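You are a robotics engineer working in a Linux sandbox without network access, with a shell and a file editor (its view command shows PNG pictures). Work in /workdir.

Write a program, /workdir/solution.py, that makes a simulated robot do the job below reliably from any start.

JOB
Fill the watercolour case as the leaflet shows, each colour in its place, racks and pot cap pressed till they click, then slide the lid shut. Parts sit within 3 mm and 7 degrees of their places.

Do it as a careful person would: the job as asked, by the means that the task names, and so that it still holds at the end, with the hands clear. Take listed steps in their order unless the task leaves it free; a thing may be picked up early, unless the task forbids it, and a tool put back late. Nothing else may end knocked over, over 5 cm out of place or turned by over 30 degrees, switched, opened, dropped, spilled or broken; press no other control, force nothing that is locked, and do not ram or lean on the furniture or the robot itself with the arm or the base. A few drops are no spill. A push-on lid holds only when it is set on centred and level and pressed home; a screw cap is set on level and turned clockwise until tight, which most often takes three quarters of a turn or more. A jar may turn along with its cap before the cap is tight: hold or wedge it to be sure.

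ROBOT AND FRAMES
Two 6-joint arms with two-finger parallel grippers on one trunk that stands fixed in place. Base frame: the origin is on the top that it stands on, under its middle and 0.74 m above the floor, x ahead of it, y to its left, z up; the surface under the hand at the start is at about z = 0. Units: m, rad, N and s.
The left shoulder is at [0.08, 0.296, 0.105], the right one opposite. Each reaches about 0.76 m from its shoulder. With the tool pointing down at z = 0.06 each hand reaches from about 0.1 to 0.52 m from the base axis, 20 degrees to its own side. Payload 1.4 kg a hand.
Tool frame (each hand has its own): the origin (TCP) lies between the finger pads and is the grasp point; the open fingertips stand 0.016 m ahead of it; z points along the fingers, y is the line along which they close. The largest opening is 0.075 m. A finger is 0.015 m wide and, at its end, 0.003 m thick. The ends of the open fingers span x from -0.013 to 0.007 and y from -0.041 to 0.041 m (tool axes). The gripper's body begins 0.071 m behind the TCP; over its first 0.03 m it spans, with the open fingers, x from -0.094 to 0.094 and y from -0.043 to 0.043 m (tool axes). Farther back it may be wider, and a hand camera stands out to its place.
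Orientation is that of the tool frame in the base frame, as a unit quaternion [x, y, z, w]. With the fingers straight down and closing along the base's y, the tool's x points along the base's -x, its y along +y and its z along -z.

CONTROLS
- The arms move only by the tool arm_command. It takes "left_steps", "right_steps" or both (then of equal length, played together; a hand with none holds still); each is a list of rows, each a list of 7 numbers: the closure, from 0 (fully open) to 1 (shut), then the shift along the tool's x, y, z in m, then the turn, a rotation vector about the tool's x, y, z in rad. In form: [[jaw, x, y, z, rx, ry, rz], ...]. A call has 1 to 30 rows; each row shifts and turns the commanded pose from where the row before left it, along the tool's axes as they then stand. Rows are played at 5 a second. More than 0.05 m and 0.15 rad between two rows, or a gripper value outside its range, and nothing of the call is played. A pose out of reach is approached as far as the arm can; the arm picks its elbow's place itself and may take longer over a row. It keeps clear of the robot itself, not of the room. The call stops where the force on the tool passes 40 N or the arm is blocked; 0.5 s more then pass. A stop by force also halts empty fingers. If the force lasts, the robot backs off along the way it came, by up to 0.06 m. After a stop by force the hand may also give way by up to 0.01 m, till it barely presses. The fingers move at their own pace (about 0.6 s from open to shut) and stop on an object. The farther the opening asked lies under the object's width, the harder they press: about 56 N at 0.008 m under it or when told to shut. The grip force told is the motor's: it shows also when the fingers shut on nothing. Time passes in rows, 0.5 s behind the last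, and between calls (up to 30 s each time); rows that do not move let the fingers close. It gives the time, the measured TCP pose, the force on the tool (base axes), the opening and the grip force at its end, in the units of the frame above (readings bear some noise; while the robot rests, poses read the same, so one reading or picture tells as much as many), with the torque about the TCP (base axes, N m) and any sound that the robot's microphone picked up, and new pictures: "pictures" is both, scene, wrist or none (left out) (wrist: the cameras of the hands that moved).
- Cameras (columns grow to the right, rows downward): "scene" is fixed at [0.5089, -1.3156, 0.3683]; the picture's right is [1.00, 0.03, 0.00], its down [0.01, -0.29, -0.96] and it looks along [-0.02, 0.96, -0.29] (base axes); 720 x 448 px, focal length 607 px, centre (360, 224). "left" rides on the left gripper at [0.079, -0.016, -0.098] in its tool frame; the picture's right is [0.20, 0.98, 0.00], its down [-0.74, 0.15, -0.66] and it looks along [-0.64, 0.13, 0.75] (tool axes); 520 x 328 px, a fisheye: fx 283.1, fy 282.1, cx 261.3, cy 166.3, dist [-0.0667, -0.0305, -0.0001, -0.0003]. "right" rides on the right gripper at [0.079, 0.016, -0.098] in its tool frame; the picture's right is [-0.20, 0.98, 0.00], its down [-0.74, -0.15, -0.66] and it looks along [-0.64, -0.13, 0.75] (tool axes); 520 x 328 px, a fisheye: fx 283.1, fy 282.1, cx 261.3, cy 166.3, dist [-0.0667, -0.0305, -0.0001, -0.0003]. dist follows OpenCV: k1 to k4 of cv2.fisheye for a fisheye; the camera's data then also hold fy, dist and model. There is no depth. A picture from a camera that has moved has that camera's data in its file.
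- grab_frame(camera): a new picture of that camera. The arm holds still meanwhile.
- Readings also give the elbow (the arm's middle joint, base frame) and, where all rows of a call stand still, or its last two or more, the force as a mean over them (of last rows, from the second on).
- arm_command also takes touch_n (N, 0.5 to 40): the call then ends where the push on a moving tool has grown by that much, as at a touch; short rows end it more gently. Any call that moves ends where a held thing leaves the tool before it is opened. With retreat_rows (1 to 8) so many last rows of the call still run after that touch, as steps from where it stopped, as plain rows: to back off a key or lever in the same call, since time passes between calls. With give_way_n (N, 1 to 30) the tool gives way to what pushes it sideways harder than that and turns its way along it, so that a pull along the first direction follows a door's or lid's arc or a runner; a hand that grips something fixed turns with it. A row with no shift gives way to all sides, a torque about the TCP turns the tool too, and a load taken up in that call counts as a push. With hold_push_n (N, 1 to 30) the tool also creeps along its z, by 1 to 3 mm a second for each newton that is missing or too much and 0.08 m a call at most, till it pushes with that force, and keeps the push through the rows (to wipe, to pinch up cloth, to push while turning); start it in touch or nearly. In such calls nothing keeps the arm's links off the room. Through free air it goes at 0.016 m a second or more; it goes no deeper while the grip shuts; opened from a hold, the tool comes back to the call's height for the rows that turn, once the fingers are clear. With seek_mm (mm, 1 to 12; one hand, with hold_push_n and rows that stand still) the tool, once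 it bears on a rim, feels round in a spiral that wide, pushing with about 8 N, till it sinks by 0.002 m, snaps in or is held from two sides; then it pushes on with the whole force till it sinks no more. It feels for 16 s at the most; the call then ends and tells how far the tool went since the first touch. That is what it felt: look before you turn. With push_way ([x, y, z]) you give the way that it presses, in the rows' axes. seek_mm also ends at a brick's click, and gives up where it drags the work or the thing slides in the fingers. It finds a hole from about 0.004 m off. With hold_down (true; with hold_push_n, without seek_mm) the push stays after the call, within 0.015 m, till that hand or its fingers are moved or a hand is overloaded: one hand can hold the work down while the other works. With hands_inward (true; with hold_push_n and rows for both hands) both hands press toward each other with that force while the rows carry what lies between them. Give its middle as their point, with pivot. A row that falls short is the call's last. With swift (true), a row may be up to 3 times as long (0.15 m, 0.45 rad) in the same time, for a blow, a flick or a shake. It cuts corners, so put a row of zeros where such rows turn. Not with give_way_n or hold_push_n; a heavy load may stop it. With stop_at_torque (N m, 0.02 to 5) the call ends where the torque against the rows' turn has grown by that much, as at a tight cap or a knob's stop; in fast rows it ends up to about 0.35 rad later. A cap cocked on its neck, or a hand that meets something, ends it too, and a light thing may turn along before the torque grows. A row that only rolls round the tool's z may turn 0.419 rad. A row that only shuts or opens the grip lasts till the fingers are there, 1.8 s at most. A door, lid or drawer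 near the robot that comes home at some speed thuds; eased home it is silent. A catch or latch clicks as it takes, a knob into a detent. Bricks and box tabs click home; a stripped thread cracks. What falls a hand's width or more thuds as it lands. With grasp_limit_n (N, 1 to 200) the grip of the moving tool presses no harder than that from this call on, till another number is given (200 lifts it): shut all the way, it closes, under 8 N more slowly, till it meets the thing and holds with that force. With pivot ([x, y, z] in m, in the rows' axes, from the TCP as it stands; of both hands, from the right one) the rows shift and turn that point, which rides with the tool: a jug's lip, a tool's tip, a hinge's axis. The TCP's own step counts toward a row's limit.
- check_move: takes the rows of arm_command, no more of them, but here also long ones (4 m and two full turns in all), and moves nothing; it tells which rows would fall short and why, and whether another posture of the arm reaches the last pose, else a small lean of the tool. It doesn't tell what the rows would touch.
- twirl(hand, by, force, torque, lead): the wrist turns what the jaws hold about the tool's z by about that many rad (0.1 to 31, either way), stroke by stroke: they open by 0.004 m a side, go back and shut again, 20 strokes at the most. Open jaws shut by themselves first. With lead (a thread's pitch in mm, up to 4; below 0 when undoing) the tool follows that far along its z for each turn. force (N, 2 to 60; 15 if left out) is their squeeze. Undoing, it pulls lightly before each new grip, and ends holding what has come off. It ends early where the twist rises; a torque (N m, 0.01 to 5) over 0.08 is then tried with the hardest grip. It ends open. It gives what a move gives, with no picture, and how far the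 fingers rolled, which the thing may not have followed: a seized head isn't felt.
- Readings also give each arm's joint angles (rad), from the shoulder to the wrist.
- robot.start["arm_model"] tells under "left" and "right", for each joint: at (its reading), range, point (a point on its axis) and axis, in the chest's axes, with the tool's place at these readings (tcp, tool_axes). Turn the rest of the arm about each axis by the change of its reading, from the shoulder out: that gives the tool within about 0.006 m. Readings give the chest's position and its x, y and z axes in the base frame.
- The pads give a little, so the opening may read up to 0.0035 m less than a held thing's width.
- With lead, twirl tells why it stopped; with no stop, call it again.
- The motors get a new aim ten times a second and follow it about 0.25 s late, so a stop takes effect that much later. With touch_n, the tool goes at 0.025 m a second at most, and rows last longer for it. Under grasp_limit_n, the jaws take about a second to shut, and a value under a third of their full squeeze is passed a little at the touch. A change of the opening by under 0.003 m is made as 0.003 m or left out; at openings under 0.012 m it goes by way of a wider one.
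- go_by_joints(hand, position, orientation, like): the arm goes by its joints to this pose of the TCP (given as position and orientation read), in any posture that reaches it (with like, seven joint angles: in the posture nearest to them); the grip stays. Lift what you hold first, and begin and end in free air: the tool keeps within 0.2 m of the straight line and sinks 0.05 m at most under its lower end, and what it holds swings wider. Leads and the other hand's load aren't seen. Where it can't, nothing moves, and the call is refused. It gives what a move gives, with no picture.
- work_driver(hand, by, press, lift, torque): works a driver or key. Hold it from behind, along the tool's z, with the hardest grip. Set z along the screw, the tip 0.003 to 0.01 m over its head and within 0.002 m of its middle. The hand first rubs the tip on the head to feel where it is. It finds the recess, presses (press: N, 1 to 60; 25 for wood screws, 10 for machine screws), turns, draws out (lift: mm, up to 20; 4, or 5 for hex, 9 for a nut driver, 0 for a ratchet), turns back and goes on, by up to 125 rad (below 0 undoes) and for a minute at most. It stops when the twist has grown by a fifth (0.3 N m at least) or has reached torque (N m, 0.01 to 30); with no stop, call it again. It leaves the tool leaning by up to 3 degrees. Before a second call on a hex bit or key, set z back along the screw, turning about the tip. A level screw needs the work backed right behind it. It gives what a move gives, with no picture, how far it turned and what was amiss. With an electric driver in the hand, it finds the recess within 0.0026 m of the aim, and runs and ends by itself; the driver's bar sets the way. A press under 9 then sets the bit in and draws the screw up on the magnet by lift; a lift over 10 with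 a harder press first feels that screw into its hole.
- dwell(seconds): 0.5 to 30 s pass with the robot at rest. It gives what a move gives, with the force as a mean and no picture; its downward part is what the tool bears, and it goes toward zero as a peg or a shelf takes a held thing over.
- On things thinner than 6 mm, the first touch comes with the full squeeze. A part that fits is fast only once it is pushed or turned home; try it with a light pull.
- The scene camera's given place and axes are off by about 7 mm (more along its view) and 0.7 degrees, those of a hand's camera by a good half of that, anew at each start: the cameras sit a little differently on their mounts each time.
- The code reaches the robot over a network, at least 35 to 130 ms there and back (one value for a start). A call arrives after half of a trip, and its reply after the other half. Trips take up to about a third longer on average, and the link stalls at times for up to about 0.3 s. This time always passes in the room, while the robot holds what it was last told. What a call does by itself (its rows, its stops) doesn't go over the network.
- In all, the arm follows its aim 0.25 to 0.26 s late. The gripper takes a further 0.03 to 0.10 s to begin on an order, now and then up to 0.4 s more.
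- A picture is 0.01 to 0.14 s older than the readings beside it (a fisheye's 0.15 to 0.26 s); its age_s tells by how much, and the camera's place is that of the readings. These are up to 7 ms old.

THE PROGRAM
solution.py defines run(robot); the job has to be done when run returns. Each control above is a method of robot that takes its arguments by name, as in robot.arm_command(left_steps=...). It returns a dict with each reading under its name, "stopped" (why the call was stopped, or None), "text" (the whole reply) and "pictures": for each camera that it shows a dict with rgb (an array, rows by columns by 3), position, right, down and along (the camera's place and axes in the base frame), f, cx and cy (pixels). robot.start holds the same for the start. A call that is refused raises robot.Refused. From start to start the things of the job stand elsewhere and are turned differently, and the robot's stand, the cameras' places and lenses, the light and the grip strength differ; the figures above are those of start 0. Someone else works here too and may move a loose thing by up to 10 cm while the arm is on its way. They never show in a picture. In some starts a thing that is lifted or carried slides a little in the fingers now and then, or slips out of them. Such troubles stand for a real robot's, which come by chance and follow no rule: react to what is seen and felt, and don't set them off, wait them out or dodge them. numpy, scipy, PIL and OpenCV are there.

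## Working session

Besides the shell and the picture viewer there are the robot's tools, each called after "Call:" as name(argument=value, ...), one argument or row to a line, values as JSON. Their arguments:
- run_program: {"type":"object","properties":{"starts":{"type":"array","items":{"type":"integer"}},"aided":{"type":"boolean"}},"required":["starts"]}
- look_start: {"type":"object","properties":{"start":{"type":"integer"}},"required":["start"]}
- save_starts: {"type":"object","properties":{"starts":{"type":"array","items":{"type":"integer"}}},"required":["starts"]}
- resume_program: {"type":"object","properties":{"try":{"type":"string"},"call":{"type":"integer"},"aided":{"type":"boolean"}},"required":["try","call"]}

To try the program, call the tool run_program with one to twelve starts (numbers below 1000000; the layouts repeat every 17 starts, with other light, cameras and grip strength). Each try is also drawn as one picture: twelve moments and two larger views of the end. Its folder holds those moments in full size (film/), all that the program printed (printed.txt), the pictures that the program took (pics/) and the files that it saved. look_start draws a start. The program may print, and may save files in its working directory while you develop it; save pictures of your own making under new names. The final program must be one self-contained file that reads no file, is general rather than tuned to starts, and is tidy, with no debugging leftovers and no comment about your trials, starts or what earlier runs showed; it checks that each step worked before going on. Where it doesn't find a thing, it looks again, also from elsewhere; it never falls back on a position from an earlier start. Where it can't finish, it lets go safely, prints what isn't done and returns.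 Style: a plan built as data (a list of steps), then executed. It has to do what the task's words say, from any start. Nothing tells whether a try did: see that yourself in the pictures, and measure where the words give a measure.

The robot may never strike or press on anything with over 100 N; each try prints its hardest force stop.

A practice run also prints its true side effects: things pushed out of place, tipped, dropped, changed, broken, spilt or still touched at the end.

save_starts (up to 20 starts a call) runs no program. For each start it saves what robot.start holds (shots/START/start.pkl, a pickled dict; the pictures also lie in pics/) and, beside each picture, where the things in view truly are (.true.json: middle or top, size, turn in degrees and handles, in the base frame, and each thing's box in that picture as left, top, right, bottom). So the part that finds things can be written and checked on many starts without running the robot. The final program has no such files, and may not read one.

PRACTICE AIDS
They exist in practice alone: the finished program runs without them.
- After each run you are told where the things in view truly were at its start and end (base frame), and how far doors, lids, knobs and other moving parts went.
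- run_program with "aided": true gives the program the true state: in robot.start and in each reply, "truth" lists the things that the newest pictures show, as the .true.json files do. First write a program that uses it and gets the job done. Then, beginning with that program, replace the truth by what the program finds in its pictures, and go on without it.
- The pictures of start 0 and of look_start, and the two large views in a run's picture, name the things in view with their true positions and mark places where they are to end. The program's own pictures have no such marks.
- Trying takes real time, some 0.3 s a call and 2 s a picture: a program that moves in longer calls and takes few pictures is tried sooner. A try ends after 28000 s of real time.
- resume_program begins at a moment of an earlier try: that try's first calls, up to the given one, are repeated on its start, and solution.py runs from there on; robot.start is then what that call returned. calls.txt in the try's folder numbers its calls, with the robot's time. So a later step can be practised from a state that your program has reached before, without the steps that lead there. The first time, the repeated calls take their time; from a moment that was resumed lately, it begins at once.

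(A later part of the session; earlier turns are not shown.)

View /workdir/pics/a.png

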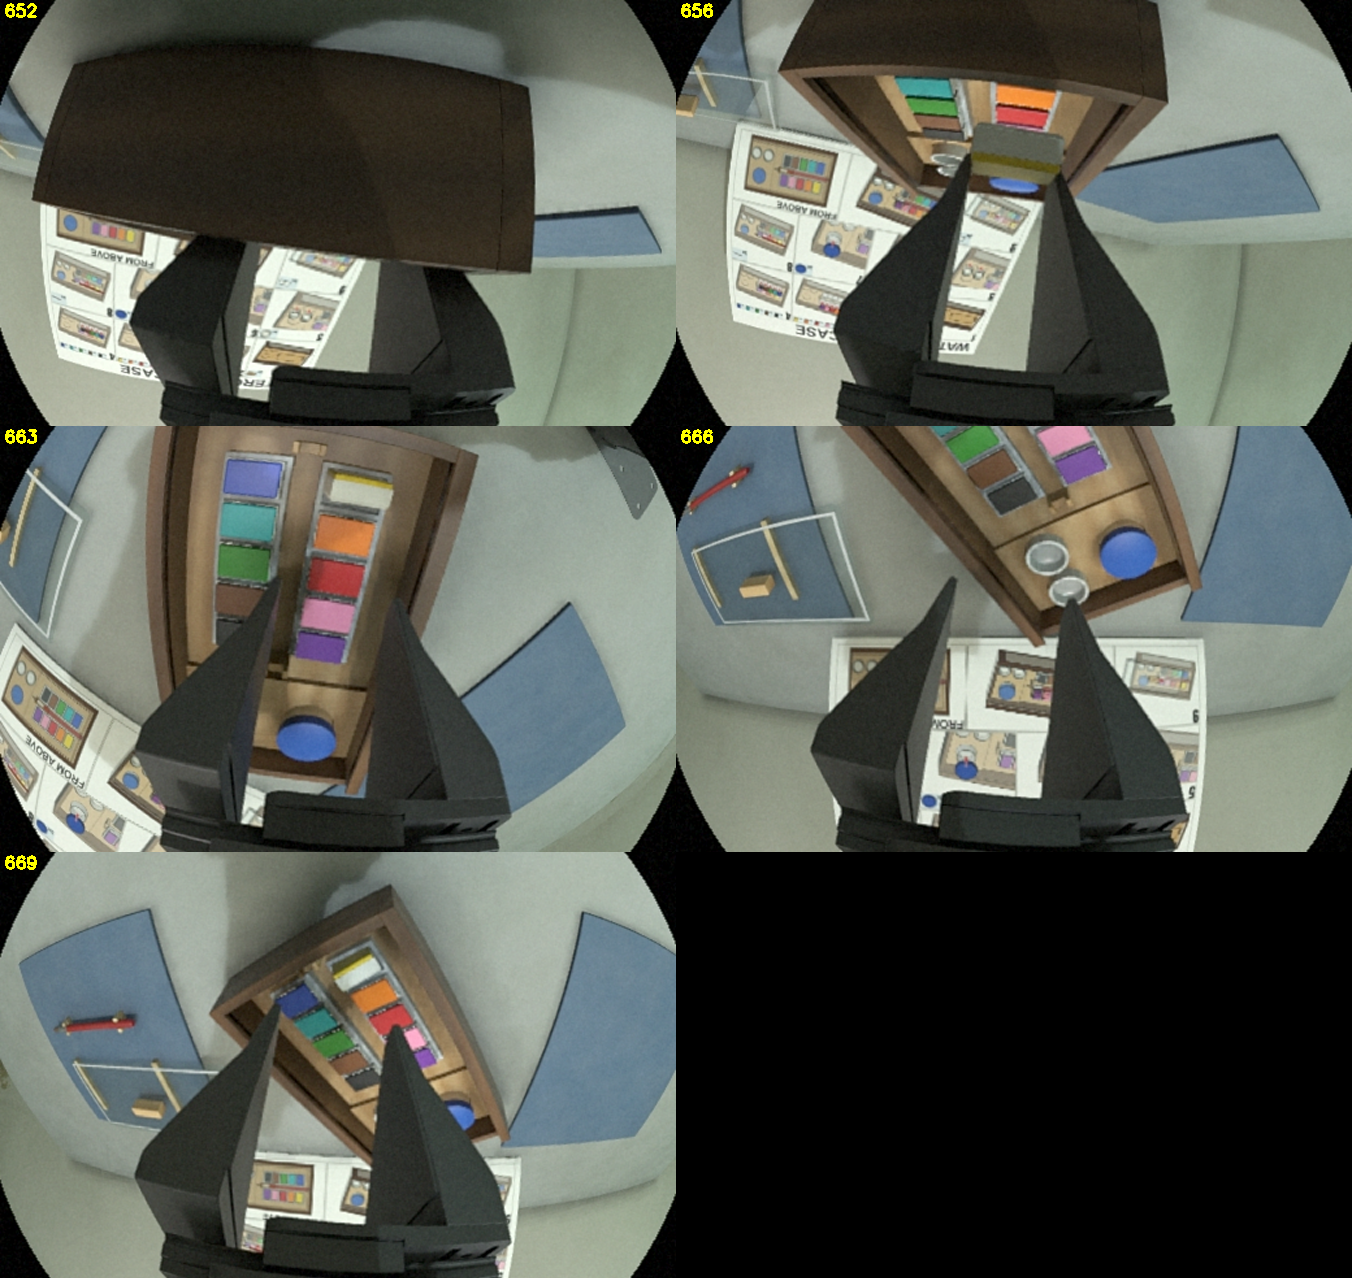

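```bash
cd /workdir && python3 - <<'E'
from ed import *
sub('src/l_worker.py','''        guesses = [pose(pan.middle + 0.003 * side + 0.004 * UP) @ rot(0.55 * np.cross(side, UP)) @ pose(-pan.middle) @ pan.T
                   for side in np.vstack([pan.T[:3, :2].T, -pan.T[:3, :2].T])]''','''        guesses = [pose(pan.middle + 0.003 * side + 0.005 * UP) @ rot(lean * np.cross(side, UP)) @ pose(-pan.middle) @ pan.T
                   for side in np.vstack([pan.T[:3, :2].T, -pan.T[:3, :2].T]) for lean in (0.55, 1.3, -1.3)]''')
E
./build.sh dev.py x24.py; cat > t196.py <<'E'
from dl import *
import lib,sys,re,time
L=[]
lib.note=lambda *a:L.append(a); lib.truth=lambda *a:None
def go(run,w,vs):
    w.room.put_case(vs[-1].e['case']); al=w.aligned(vs); L.clear(); t=time.time()
    hits=[p.colour for n,p in w.done.items() if p is not None and p.kind is lib.PAN_KIND and w.tipped(p,al) is not None]
    print(run,hits,' '.join('%s%d %s'%(a[1][:3],a[2],a[3].replace(' ','/')) for a in L if a[0]=='TIPPED' and a[2]>1),'%.1fs'%(time.time()-t),flush=True)
if sys.argv[1]=='a':
    for run,sl in (('093_start230',slice(-4,None)),('090_start230',slice(-4,None)),('090_start230',slice(0,4)),('090_start230',slice(4,8)),('089_start230',slice(0,3)),('089_start230',slice(3,6))):
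        V,_=views_of(run); go(run,loadck('079_start230','s20'),[V[k] for k in sorted(V)[sl]])
else:
  for s in sys.argv[1:]:
    run='079_start'+s
    V,_=views_of(run); calls=sorted(V)
    notes=open(rundir(run)+'/notes.txt').read()
    sits=[int(m) for m in re.findall(r'^(\d+) SITS pan',notes,re.M)]
    c=int(re.search(r'^(\d+) STEP .* s15 \d+s',notes,re.M).group(1))
    last=[k for k in sits if k<=c][-1]
    go(run,loadck(run,'s15'),[V[k] for k in calls if k<=last][-2:])
E
(timeout 80 python3 -u t196.py a > o1.txt 2>&1 &) ; timeout 80 python3 -u t196.py 228 229 230 231 232 233 234 235 236 237 238 239; cat o1.txt
```

```text
079_start228 ['black'] red2 0.84/0.82/3 pin2 0.50/0.49/62 pur2 0.74/0.76/10 bro2 0.56/0.59/12 bla2 0.57/0.76/22 2.2s
079_start229 [] pur2 0.89/0.88/5 blu2 0.88/0.89/3 tea2 0.77/0.79/18 bro2 0.51/0.58/18 bla2 0.52/0.63/23 2.8s
079_start230 [] red2 0.90/0.89/6 pin2 0.70/0.70/1 bro2 0.59/0.66/13 bla2 0.50/0.52/7 2.3s
079_start231 [] pur2 0.64/0.66/13 tea2 0.73/0.76/1 gre2 0.78/0.78/2 bro2 0.57/0.58/29 bla2 0.58/0.65/32 2.5s
079_start232 [] pin2 0.56/0.56/5 pur2 0.83/0.85/5 bro2 0.50/0.53/76 bla2 0.49/0.58/25 2.5s
079_start233 [] red2 0.83/0.84/4 pin2 0.64/0.59/12 bro2 0.54/0.72/17 bla2 0.47/0.52/28 2.4s
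079_start234 [] yel2 0.65/0.74/1 ora2 0.77/0.77/4 red2 0.78/0.80/11 pin2 0.43/0.54/104 pur2 0.70/0.72/8 bro2 0.55/0.57/7 bla2 0.44/0.64/28 2.5s
079_start235 [] pur2 0.75/0.75/3 bro2 0.61/0.61/48 bla2 0.53/0.60/10 1.5s
079_start236 [] pur2 0.64/0.63/1 gre2 0.71/0.73/3 bro2 0.55/0.56/26 bla2 0.57/0.65/20 2.1s
079_start237 [] pin2 0.56/0.60/89 pur2 0.83/0.81/3 gre2 0.89/0.88/4 bro2 0.68/0.70/15 bla2 0.56/0.65/34 2.3s
079_start238 [] pur2 0.73/0.74/6 bro2 0.70/0.71/5 bla2 0.67/0.71/29 1.6s
079_start239 [] pin2 0.59/0.63/5 gre2 0.75/0.76/7 bro2 0.62/0.63/48 bla2 0.45/0.53/30 2.3s
093_start230 ['yellow'] yel2 0.48/0.72/85 ora2 0.89/0.87/4 red2 0.91/0.91/8 pin3 0.58/0.59/7 pur2 0.74/0.75/12 blu2 0.81/0.83/3 tea3 0.79/0.81/4 gre4 0.84/0.84/4 bro2 0.78/0.77/3 bla4 0.80/0.84/3 4.8s
090_start230 ['orange'] yel4 0.82/0.83/0 ora4 0.70/0.84/28 red2 0.88/0.86/1 pin2 0.51/0.58/94 pur2 0.76/0.79/13 tea2 0.81/0.81/12 gre2 0.88/0.88/3 bro2 0.61/0.69/4 bla2 0.91/0.92/4 4.3s
090_start230 [] yel3 0.83/0.85/1 ora3 0.84/0.84/1 red4 0.88/0.87/3 pin4 0.60/0.61/106 pur4 0.86/0.87/5 blu2 0.92/0.90/4 tea3 0.83/0.84/5 gre3 0.88/0.88/4 bro3 0.64/0.67/5 bla4 0.76/0.79/5 6.1s
090_start230 [] yel4 0.82/0.84/2 ora2 0.82/0.81/5 red2 0.85/0.86/3 pin2 0.65/0.65/3 blu3 0.86/0.86/2 tea4 0.84/0.84/7 gre4 0.80/0.80/7 bro4 0.59/0.61/12 bla4 0.71/0.83/6 5.3s
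089_start230 [] yel2 0.86/0.84/6 ora3 0.68/0.82/4 red3 0.90/0.89/1 pin3 0.66/0.63/5 tea2 0.70/0.80/3 gre2 0.75/0.85/5 bro3 0.58/0.63/9 bla2 0.44/0.59/13 4.1s
089_start230 [] yel3 0.84/0.83/8 ora3 0.81/0.82/7 red2 0.81/0.83/6 blu3 0.90/0.90/9 tea3 0.79/0.80/4 gre3 0.76/0.78/7 bro3 0.62/0.65/6 bla3 0.77/0.85/5 4.0s
```

```bash
cd /workdir && python3 - <<'E'
from ed import *
sub('src/l_worker.py','''for name, part in list(self.done.items()):''','''for name, part in list(self.done.items())[:-1]:''')
sub('src/l_worker.py','''max(seated.score + 0.08, 0.66)''','''max(seated.score + 0.08, 0.68)''')
sub('src/l_worker.py','''one that was knocked out of its cell while others went in has''','''one that was knocked out of its cell while later ones went in has''')
s=open('x24.py').read()
s=s.replace('''print([l for l in LINES[n:] if 'TIPPED' in l and 'orange' in l or 'SITS' in l or '== ' in l])''','''print([l[:70] for l in LINES[n:] if 'TIPPED' in l and ('orange' in l or 'yellow' in l) or 'SITS' in l or '== ' in l])''')
open('x24.py','w').write(s)
E
./build.sh dev.py x24.py
```

```text
(no output)
```

Call:
resume_program(
  try="079_start230",
  call=591,
  aided=true,
)

```text
start 230: the program ran to its end; ended at 1216 s after 121 calls; force stops 0; side effects: none; picture: runs/094_start230/film.png
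truly, at the start (base frame, m): watercolour case middle [0.352, 0.247, 0.026], turned 31.0 degrees; paint pan middle [0.197, 0.564, 0.012], turned -104.0 degrees; paint pan middle [0.349, 0.553, 0.013], turned 13.0 degrees; paint pan middle [0.203, 0.408, 0.013], turned 91.0 degrees; paint pan middle [0.376, 0.617, 0.013], turned -70.0 degrees; paint pan middle [0.272, 0.468, 0.013], turned -49.0 degrees; paint pan middle [0.508, 0.417, 0.013], turned -50.0 degrees; paint pan middle [0.204, 0.655, 0.013], turned -19.0 degrees; paint pan middle [0.453, 0.657, 0.013], turned -177.0 degrees; paint pan middle [0.132, 0.432, 0.007], turned -85.0 degrees; paint pan middle [0.407, 0.492, 0.013], turned -74.0 degrees; mixing well middle [0.254, -0.013, 0.015], turned 78.0 degrees; mixing well middle [0.117, -0.051, 0.009], turned 151.0 degrees; rinsing pot middle [0.131, -0.177, 0.012], turned 52.0 degrees; travel brush middle [0.307, -0.071, 0.018], turned -90.0 degrees; sliding lid middle [0.433, -0.031, 0.025], turned 89.0 degrees
truly, at the end (base frame, m): watercolour case middle [0.352, 0.247, 0.026], turned 31.0 degrees; paint pan middle [0.261, 0.223, 0.021], turned -149.0 degrees; paint pan middle [0.281, 0.235, 0.021], turned 31.0 degrees; paint pan middle [0.303, 0.248, 0.021], turned 31.0 degrees; paint pan middle [0.323, 0.26, 0.021], turned -149.0 degrees; paint pan middle [0.344, 0.272, 0.021], turned 31.0 degrees; paint pan middle [0.288, 0.178, 0.021], turned -149.0 degrees; paint pan middle [0.308, 0.191, 0.021], turned 31.0 degrees; paint pan middle [0.329, 0.203, 0.021], turned -149.0 degrees; paint pan middle [0.349, 0.215, 0.021], turned -149.0 degrees; paint pan middle [0.37, 0.228, 0.021], turned -149.0 degrees; mixing well middle [0.422, 0.254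, 0.021], turned 168.0 degrees; mixing well middle [0.455, 0.274, 0.021], turned -85.0 degrees; rinsing pot middle [0.409, 0.313, 0.024], turned -170.0 degrees; travel brush middle [0.307, -0.071, 0.018], turned -90.0 degrees; sliding lid middle [0.433, -0.031, 0.025], turned 89.0 degrees
tipped by hand T(-3.6 0.5 3.0 y0 t26)
search [('orange', np.float64(0.84), 30, array([-69.5,  25.9,  25. ]))]
check the warm row: the orange pan has been knocked out of its cell
['658 TIPPED yellow 2 0.87 0.85 4', '658 TIPPED orange 2 0.64 0.79 26', '658 == orange pan left False cost 0.1 r 0.21 tilt 11>15 w 30 c 0.0', '676 == orange pan left True cost 0.0 r 0.30 tilt 0>0 w 30 c 0.0', '700 SITS pan [0.87, 0.81] [-0.4 -0.3  0.9] T(-1.3 0.3 0.0 y0 t0)', '712 TIPPED yellow 2 0.79 0.81 7']
LEFT [] T(-1.3 0.3 0.0 y0 t0) real 97
```

```bash
cd /workdir && grep "== drag\|TROUBLE" runs/079_start233/notes.txt | cut -c1-150; cat > t197.py <<'E'
from dl import *
import lib,time
lib.note=lib.truth=lambda *a:None
np.set_printoptions(precision=3,suppress=True)
w=loadck('079_start233','s7'); room=w.room
print('case',room.case.T[:2,3],yaw_of(room.case.T)/DEG,[ (p.colour,p.middle) for p in room.parts if p.kind is lib.PAN_KIND and p.seat is None])
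part=[p for p in room.parts if p.colour=='red'][0]
step=[s for s in lib.PLAN if s.name=='red pan'][0]
def gap(T): return box_distance(apply(inv(room.case.T)@T,part.kind.middle)[:2],-CASE_KIND.half[:2],CASE_KIND.half[:2])
for name,T in (('as is',part.T),('by foot',flat(.17,-.235,yaw_of(room.case.T))),('by wall',room.case.T@flat(.128+.014,.02,0)),('on side',room.case.T@flat(.128+.02,.03,np.pi/2)@PAN_KIND.rests[1])):
    part.T=room.settled(part.kind,T); t=time.time()
    m=lib.first_move(room,w.hands,part,room.case.T@step.T,w.hands)
    out=[]
    for f in (lambda P:.8*lib.uneven(room,part.kind,P),lambda P:lib.hindrance(room,part.kind,P)):
        d=lib.best_drag(room,w.hands,part,lambda P:lib.remoteness(room,w.hands,part.kind,P)+f(P))
        out.append(d and (d.way,round(d.gain,1),round(gap(pose(d.way)@part.T),3)))
    print(name,part.middle,'gap %.3f'%gap(part.T),m and round(m.cost,1),out,'%.0fs'%(time.time()-t),flush=True)
E
timeout 90 python3 -u t197.py
```

```text
221 == drag red gain 1.4 [-0.  0. 14.] [ 62.4 -36.    0. ] tilt 36
231 TROUBLE red pan the pan is not where it was t0 310s
508 TROUBLE black pan the black pan would not go in t1 635s
case [ 0.332 -0.401] 130.4760525497109 [('green', array([0.222, 0.017, 0.013])), ('purple', array([ 0.145, -0.181,  0.013])), ('blue', array([ 0.328, -0.05 ,  0.013])), ('brown', array([ 0.12 , -0.025,  0.013])), ('red', array([ 0.133, -0.261,  0.007])), ('black', array([ 0.282, -0.177,  0.013])), ('teal', array([ 0.107, -0.134,  0.013])), ('pink', array([ 0.255, -0.064,  0.013]))]
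as is [ 0.133 -0.261  0.007] gap 0.107 None [(array([ 0.062, -0.036,  0.   ]), np.float64(1.3), np.float64(0.039)), (array([ 0.052, -0.03 ,  0.   ]), np.float64(1.0), np.float64(0.051))] 0s
by foot [ 0.17  -0.235  0.013] gap 0.103 0.1 [(array([0.036, 0.   , 0.   ]), np.float64(1.6), np.float64(0.08)), (array([0.036, 0.   , 0.   ]), np.float64(1.6), np.float64(0.08))] 0s
by wall [ 0.225 -0.306  0.007] gap 0.014 0.8 [None, (array([-0.046,  0.012,  0.   ]), np.float64(1.3), np.float64(0.054))] 2s
on side [ 0.213 -0.308  0.01 ] gap 0.020 None [None, (array([-0.025,  0.025,  0.   ]), np.float64(1.4), np.float64(0.056))] 0s
```

```bash
cd /workdir && awk '$1>=221 && $1<=300' runs/079_start233/notes.txt | grep -v "relocate\|  >>\| case [01]\|find_box" | cut -c1-170 | head -30; grep -h -A6 "== drag" runs/079_start2*/notes.txt | grep "== drag\|drawn\|spot" | cut -c1-130 | head -70
```

```text
221 SITS pan [0.81, 0.72] [0.1 0.3 1.7] None
221 STEP red pan s7 301s
221 == drag red gain 1.4 [-0.  0. 14.] [ 62.4 -36.    0. ] tilt 36
225 spot pan red ['0.77'] [0.1 -2.1 -0.2 | -0.1 0.0 0.4] tilt 0
225   colour red red 0.3 [14.9  7.7  8.1]
227 touch [-3.7 -2.1 3.9 | -0.4 1.0 0.3] [ 0.9  2.  10.1]
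228 drawn [ 75.4 -26.8  -0. ] [8.4 6.6 -7.1 | 1.7 -2.8 0.1] [-5.3  1.9  2.6]
231 spot pan red ['0.06', '0.06', '0.06'] [10.3 15.1 -0.1 | -0.4 1.1 9.6] tilt 21
231 EXC 
231 TROUBLE red pan the pan is not where it was t0 310s
271 search 9 views; found [('purple', np.float64(0.78)), ('black', np.float64(0.78)), ('pan', np.float64(0.73))] 18
271 STEP red pan None
271 == red pan right False cost 2.0 r 0.09 tilt 23>40 w 30 c 0.0
274 spot pan None ['0.84'] [-1.2 0.7 5.2 | -0.0 -0.0 0.6] tilt 90
276 feel: seen 5.2 felt [13.3 13.3] [-4.9 -4.8 23.7] step 14 depth 8
278 spot pan None ['0.74'] [0.1 0.6 -0.9 | -0.0 -0.1 0.2] tilt 90
278 miss [ 1.9 -1.6 -0.4]
279 gap 29.1 50.3 [ 1.9 -1.5 -0.4]
283 held ['0.72', '0.79', '0.78'] 32 [-2.2 -0.4 3.3 | -0.1 3.5 0.2] gap 29.1
286 put [-0.1 -0.1 -0.5 | -0.2 -0.2 -0.0]
290 spot pan None ['0.81'] [2.6 -4.9 -0.1 | 0.1 0.2 0.2] tilt 0
290   colour red red 1.5 [12.6  6.2  6.2]
290 == red pan right True cost 0.0 r 0.32 tilt 0>0 w 30 c 0.0
293 spot pan red ['0.78'] [-3.0 6.4 -0.8 | -0.0 -0.0 0.6] tilt 0
293   colour red red 1.0 [14.5  7.7  8.2]
295 feel: seen -0.9 felt [2.2 2.2] [-0.3 -2.3 11.8] step 14 depth 8
296 spot pan red ['0.81'] [0.3 -0.2 -0.1 | 0.3 0.1 0.0] tilt 0
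296 miss [-0.4 -1.   7.3]
298 gap 29.1 50.5 [-0.5  1.1 -0.1]
290 == drag teal gain 2.7 [-0. -0. 14.] [67.9 67.9  0. ] tilt 15
293 spot pan teal ['0.82'] [1.6 -1.4 -0.1 | -0.5 -0.8 0.6] tilt 15
296 drawn [58.  59.9  0. ] [-10.6 -8.2 7.0 | -1.9 2.6 -0.1] [-2.2 -4.7  6.3]
299 spot pan teal ['0.72'] [-6.1 -6.6 0.9 | -0.0 -0.0 3.7] tilt 0
419 == drag brown gain 2.1 [-0.  0. 14.] [ 81.1 -21.7   0. ] tilt 15
423 spot pan brown ['0.59'] [-1.8 -0.9 -3.4 | -0.2 -0.1 1.9] tilt 0
426 drawn [ 72.3 -15.9   0. ] [-9.1 6.0 5.2 | 1.6 1.9 0.2] [-4.6  0.1  6.6]
429 spot pan brown ['0.63'] [-2.7 -2.9 -0.7 | -0.1 0.0 1.8] tilt 0
728 == drag cap gain 1.5 [-0.  0.  9.] [-92.7  24.8   0. ] tilt 50
732 spot cap None ['0.96'] [-2.9 0.5 1.2 | -0.1 0.1 -0.0] tilt 0
773 == drag cap gain 1.5 [ 0. -0.  9.] [-92.7  24.8   0. ] tilt 53
776 spot cap None ['0.97'] [-2.0 -0.5 1.3 | 0.0 -0.0 -0.0] tilt 1
221 == drag red gain 1.4 [-0.  0. 14.] [ 62.4 -36.    0. ] tilt 36
225 spot pan red ['0.77'] [0.1 -2.1 -0.2 | -0.1 0.0 0.4] tilt 0
228 drawn [ 75.4 -26.8  -0. ] [8.4 6.6 -7.1 | 1.7 -2.8 0.1] [-5.3  1.9  2.6]
231 spot pan red ['0.06', '0.06', '0.06'] [10.3 15.1 -0.1 | -0.4 1.1 9.6] tilt 21
686 == drag blue gain 1.5 [-0. -0. 14.] [-69.5  18.6   0. ] tilt 30
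689 spot pan blue ['0.70'] [0.7 0.9 -1.8 | -0.3 -0.0 1.0] tilt 2
692 drawn [-65.9   7.7  -0. ] [6.1 -8.1 -8.9 | -1.8 -0.2 -1.3] [5.3 2.9 2.7]
695 spot pan blue ['0.20'] [-10.2 -5.9 1.9 | 0.0 0.0 -4.3] tilt 0
729 == drag pan gain 0.8 [-10.  -0.   7.] [-72.   0.   0.] tilt 30
732 spot pan None ['0.69'] [-1.4 1.9 0.9 | 0.4 -0.0 -1.1] tilt 89
735 drawn [-72.3   2.6   0. ] [-0.8 1.0 1.3 | 0.4 -0.2 0.2] [4.2 4.7 3.7]
738 spot pan None ['0.63'] [-1.4 1.4 2.4 | 0.2 0.0 5.3] tilt 90
741 spot pan None ['0.61'] [-1.1 -1.3 -1.7 | 0.4 0.1 2.9] tilt 89
195 == drag red gain 2.1 [-0. -0. 14.] [ 52. -30.   0.] tilt 15
198 spot pan red ['0.87', '0.87'] [0.4 -0.9 -0.7 | 3.2 0.3 0.2] tilt 15
201 drawn [ 52.7 -37.2  -0. ] [0.0 -6.1 -6.7 | -1.7 -0.1 -0.1] [-0.6  3.7  1.3]
204 spot pan red ['0.36'] [-21.7 7.2 -7.1 | -0.0 -0.1 29.2] tilt 0
232 == drag pan gain 2.5 [-10.  -0.   7.] [ 62.4 -36.    0. ] tilt 15
235 spot pan None ['0.82', '0.73'] [-0.9 -2.9 2.8 | -0.8 -3.0 -1.1] tilt 76
238 drawn [ 70.7 -42.4  -0. ] [4.4 -8.3 -7.3 | -2.4 -1.6 -0.1] [-0.6  3.  -0.3]
241 spot pan None ['0.13'] [5.1 10.3 -4.1 | -0.0 -0.0 -1.8] tilt 90
336 == drag teal gain 1.2 [-0.  0. 14.] [ 52. -30.   0.] tilt 15
339 spot pan teal ['0.77'] [-2.2 0.1 -1.3 | -0.1 -0.0 -1.2] tilt 0
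342 drawn [ 46.5 -27.3  -0. ] [-7.1 2.6 3.4 | 1.0 1.5 0.1] [-4.6  2.3  5.4]
345 spot pan teal ['0.75'] [-0.3 0.5 -1.4 | -0.1 -0.0 -0.2] tilt 0
442 == drag brown gain 2.8 [-0.  0. 14.] [92.7 24.8  0. ] tilt 25
446 spot pan brown ['0.75'] [-3.5 -1.4 -0.1 | -0.0 0.1 0.5] tilt 0
```

```bash
cd /workdir && python3 final.py && cp final_solution.py solution.py && cp -r src bak/21_src && cp solution.py bak/21_final.py && diff <(cat bak/21_before/*.py) <(cat src/*.py)
```

```text
unused globals []
unused in rack_wire {'eye'}
unused methods []
unread attrs set()
3340 lines; longest 140 ; over 140: 0
[]
2166a2167,2172
> def hindrance(room, kind, poses):
>     """How much a board's edge or the case's wall would hinder the taking of a small part at each pose."""
>     middles, half = apply(inv(room.case.T) @ poses, kind.middle)[..., :2], CASE_KIND.half[:2]
>     return 0.8 * uneven(room, kind, poses) + 2 * ramp(box_distance(middles, -half, half), 0.05, 0.015)
> 
> 
2369c2375,2379
<         self.room.travel(arm, arm.reach(tool[None])[0], still=2)
---
>         try:
>             self.room.travel(arm, arm.reach(tool[None])[0], still=2)
>         except Shortfall:
>             self.room.mishaps.append(tool)
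>             raise
2832,2833c2842
<             drag = best_drag(room, self.hands, part,
<                              lambda poses: cost_of(poses) + 0.8 * uneven(room, kind, poses) * (kind is not LID_KIND))
---
>             drag = best_drag(room, self.hands, part, lambda poses: cost_of(poses) + hindrance(room, kind, poses) * (kind is not LID_KIND))
2848a2858,2861
> class Undone(Trouble):
>     """An earlier step has to be done again, and it is known how things lie."""
> 
> 
2889c2902
<         self.misfits = []   # the steps whose part seemed to sit well and yet didn't click
---
>         self.misfits = []   # the steps whose part seemed to sit well and yet didn't click or stay
2922c2935,2936
<                 seat = room.case.T @ step.T
---
>                 if part.kind is not PAN_KIND or not room.case.covers(part):     # else it is first stood on the table for a better grasp
>                     seat = room.case.T @ step.T
3011a3026,3048
>     def tipped(self, pan, views):
>         """The pose in which aligned views show a pan to lean out of its cell, if that fits clearly better than its seat; else None."""
>         top = apply(pan.T, PAN_KIND.middle + PAN_KIND.half * np.c_[(*combinations(around(1, 0.5), around(1, 0.5), [1]),)])
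>         views = [view for view in views if np.mean(view.sees(view.project(top)) & ~self.room.behind_walls(top, view.eye)) > 0.9]
>         guesses = [pose(pan.middle + 0.003 * side + 0.005 * UP) @ rot(lean * np.cross(side, UP)) @ pose(-pan.middle) @ pan.T
>                    for side in np.vstack([pan.T[:3, :2].T, -pan.T[:3, :2].T]) for lean in (0.55, 1.3, -1.3)]
>         spreads = [(0.001, 0.001, 0.001, 0.02, 0.02, 0.03)] + [(0.002, 0.002, 0.002, 0.15, 0.15, 0.1)] * len(guesses)
>         seated, *others = (examine(PAN_KIND, T, views, spread, PAN_KIND.upper_wire, hidden=self.room.behind_walls)
>                            for T, spread in zip([pan.T] + guesses, spreads))
>         best = max(others, key=lambda other: other.score)
>         note("TIPPED", pan.colour, len(views), "%.2f %.2f %.0f" % (seated.score, best.score, tilt_of(best.T) / DEG))
>         return best.T if len(views) > 1 and best.score > max(seated.score + 0.08, 0.68) and tilt_of(best.T) > 0.33 else None
> 
>     def check_row(self, step):
>         """Look along a row of pans; one that was knocked out of its cell while later ones went in has to be put in anew."""
>         views = self.aligned(self.look_closely(apply(self.room.case.T @ step.T, MM * CELL_PITCH * np.outer((1.5, -1.5), (1, 0, 0)))))
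>         for name, part in list(self.done.items())[:-1]:
>             if part is not None and part.kind is PAN_KIND and self.misfits.count(name) < 2 and (T := self.tipped(part, views)) is not None:
>                 part.T, part.seat = T, None
>                 del self.done[name]
>                 self.misfits.append(name)
>                 raise Undone(f"the {name} has been knocked out of its cell")
> 
3298a3336,3342
> def row_of_pans(name, middle, colours):
>     x, y = middle
>     return [*(Step(f"{colour} pan", Worker.install, PAN_KIND, Worker.tilt_in, (x + CELL_PITCH * (k - 2), y, 14), 7, colour)
>               for k, colour in enumerate(colours)),
>             Step(f"check the {name} row", Worker.check_row, seat=(x, y, 28))]
> 
> 
3305,3307c3349,3350
<     *(Step(f"{colour} pan", Worker.install, PAN_KIND, Worker.tilt_in,
<            (RACK_SEATS[k // 5][0] + CELL_PITCH * (k % 5 - 2), RACK_SEATS[k // 5][1], 14), 7, colour)
<       for k, colour in enumerate(PAINTS)),
---
>     *row_of_pans("warm", RACK_SEATS[0], list(PAINTS)[:5]),
>     *row_of_pans("cool", RACK_SEATS[1], list(PAINTS)[5:]),
3337c3380
<             troubled = True
---
>             troubled = not isinstance(trouble, Undone)
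```

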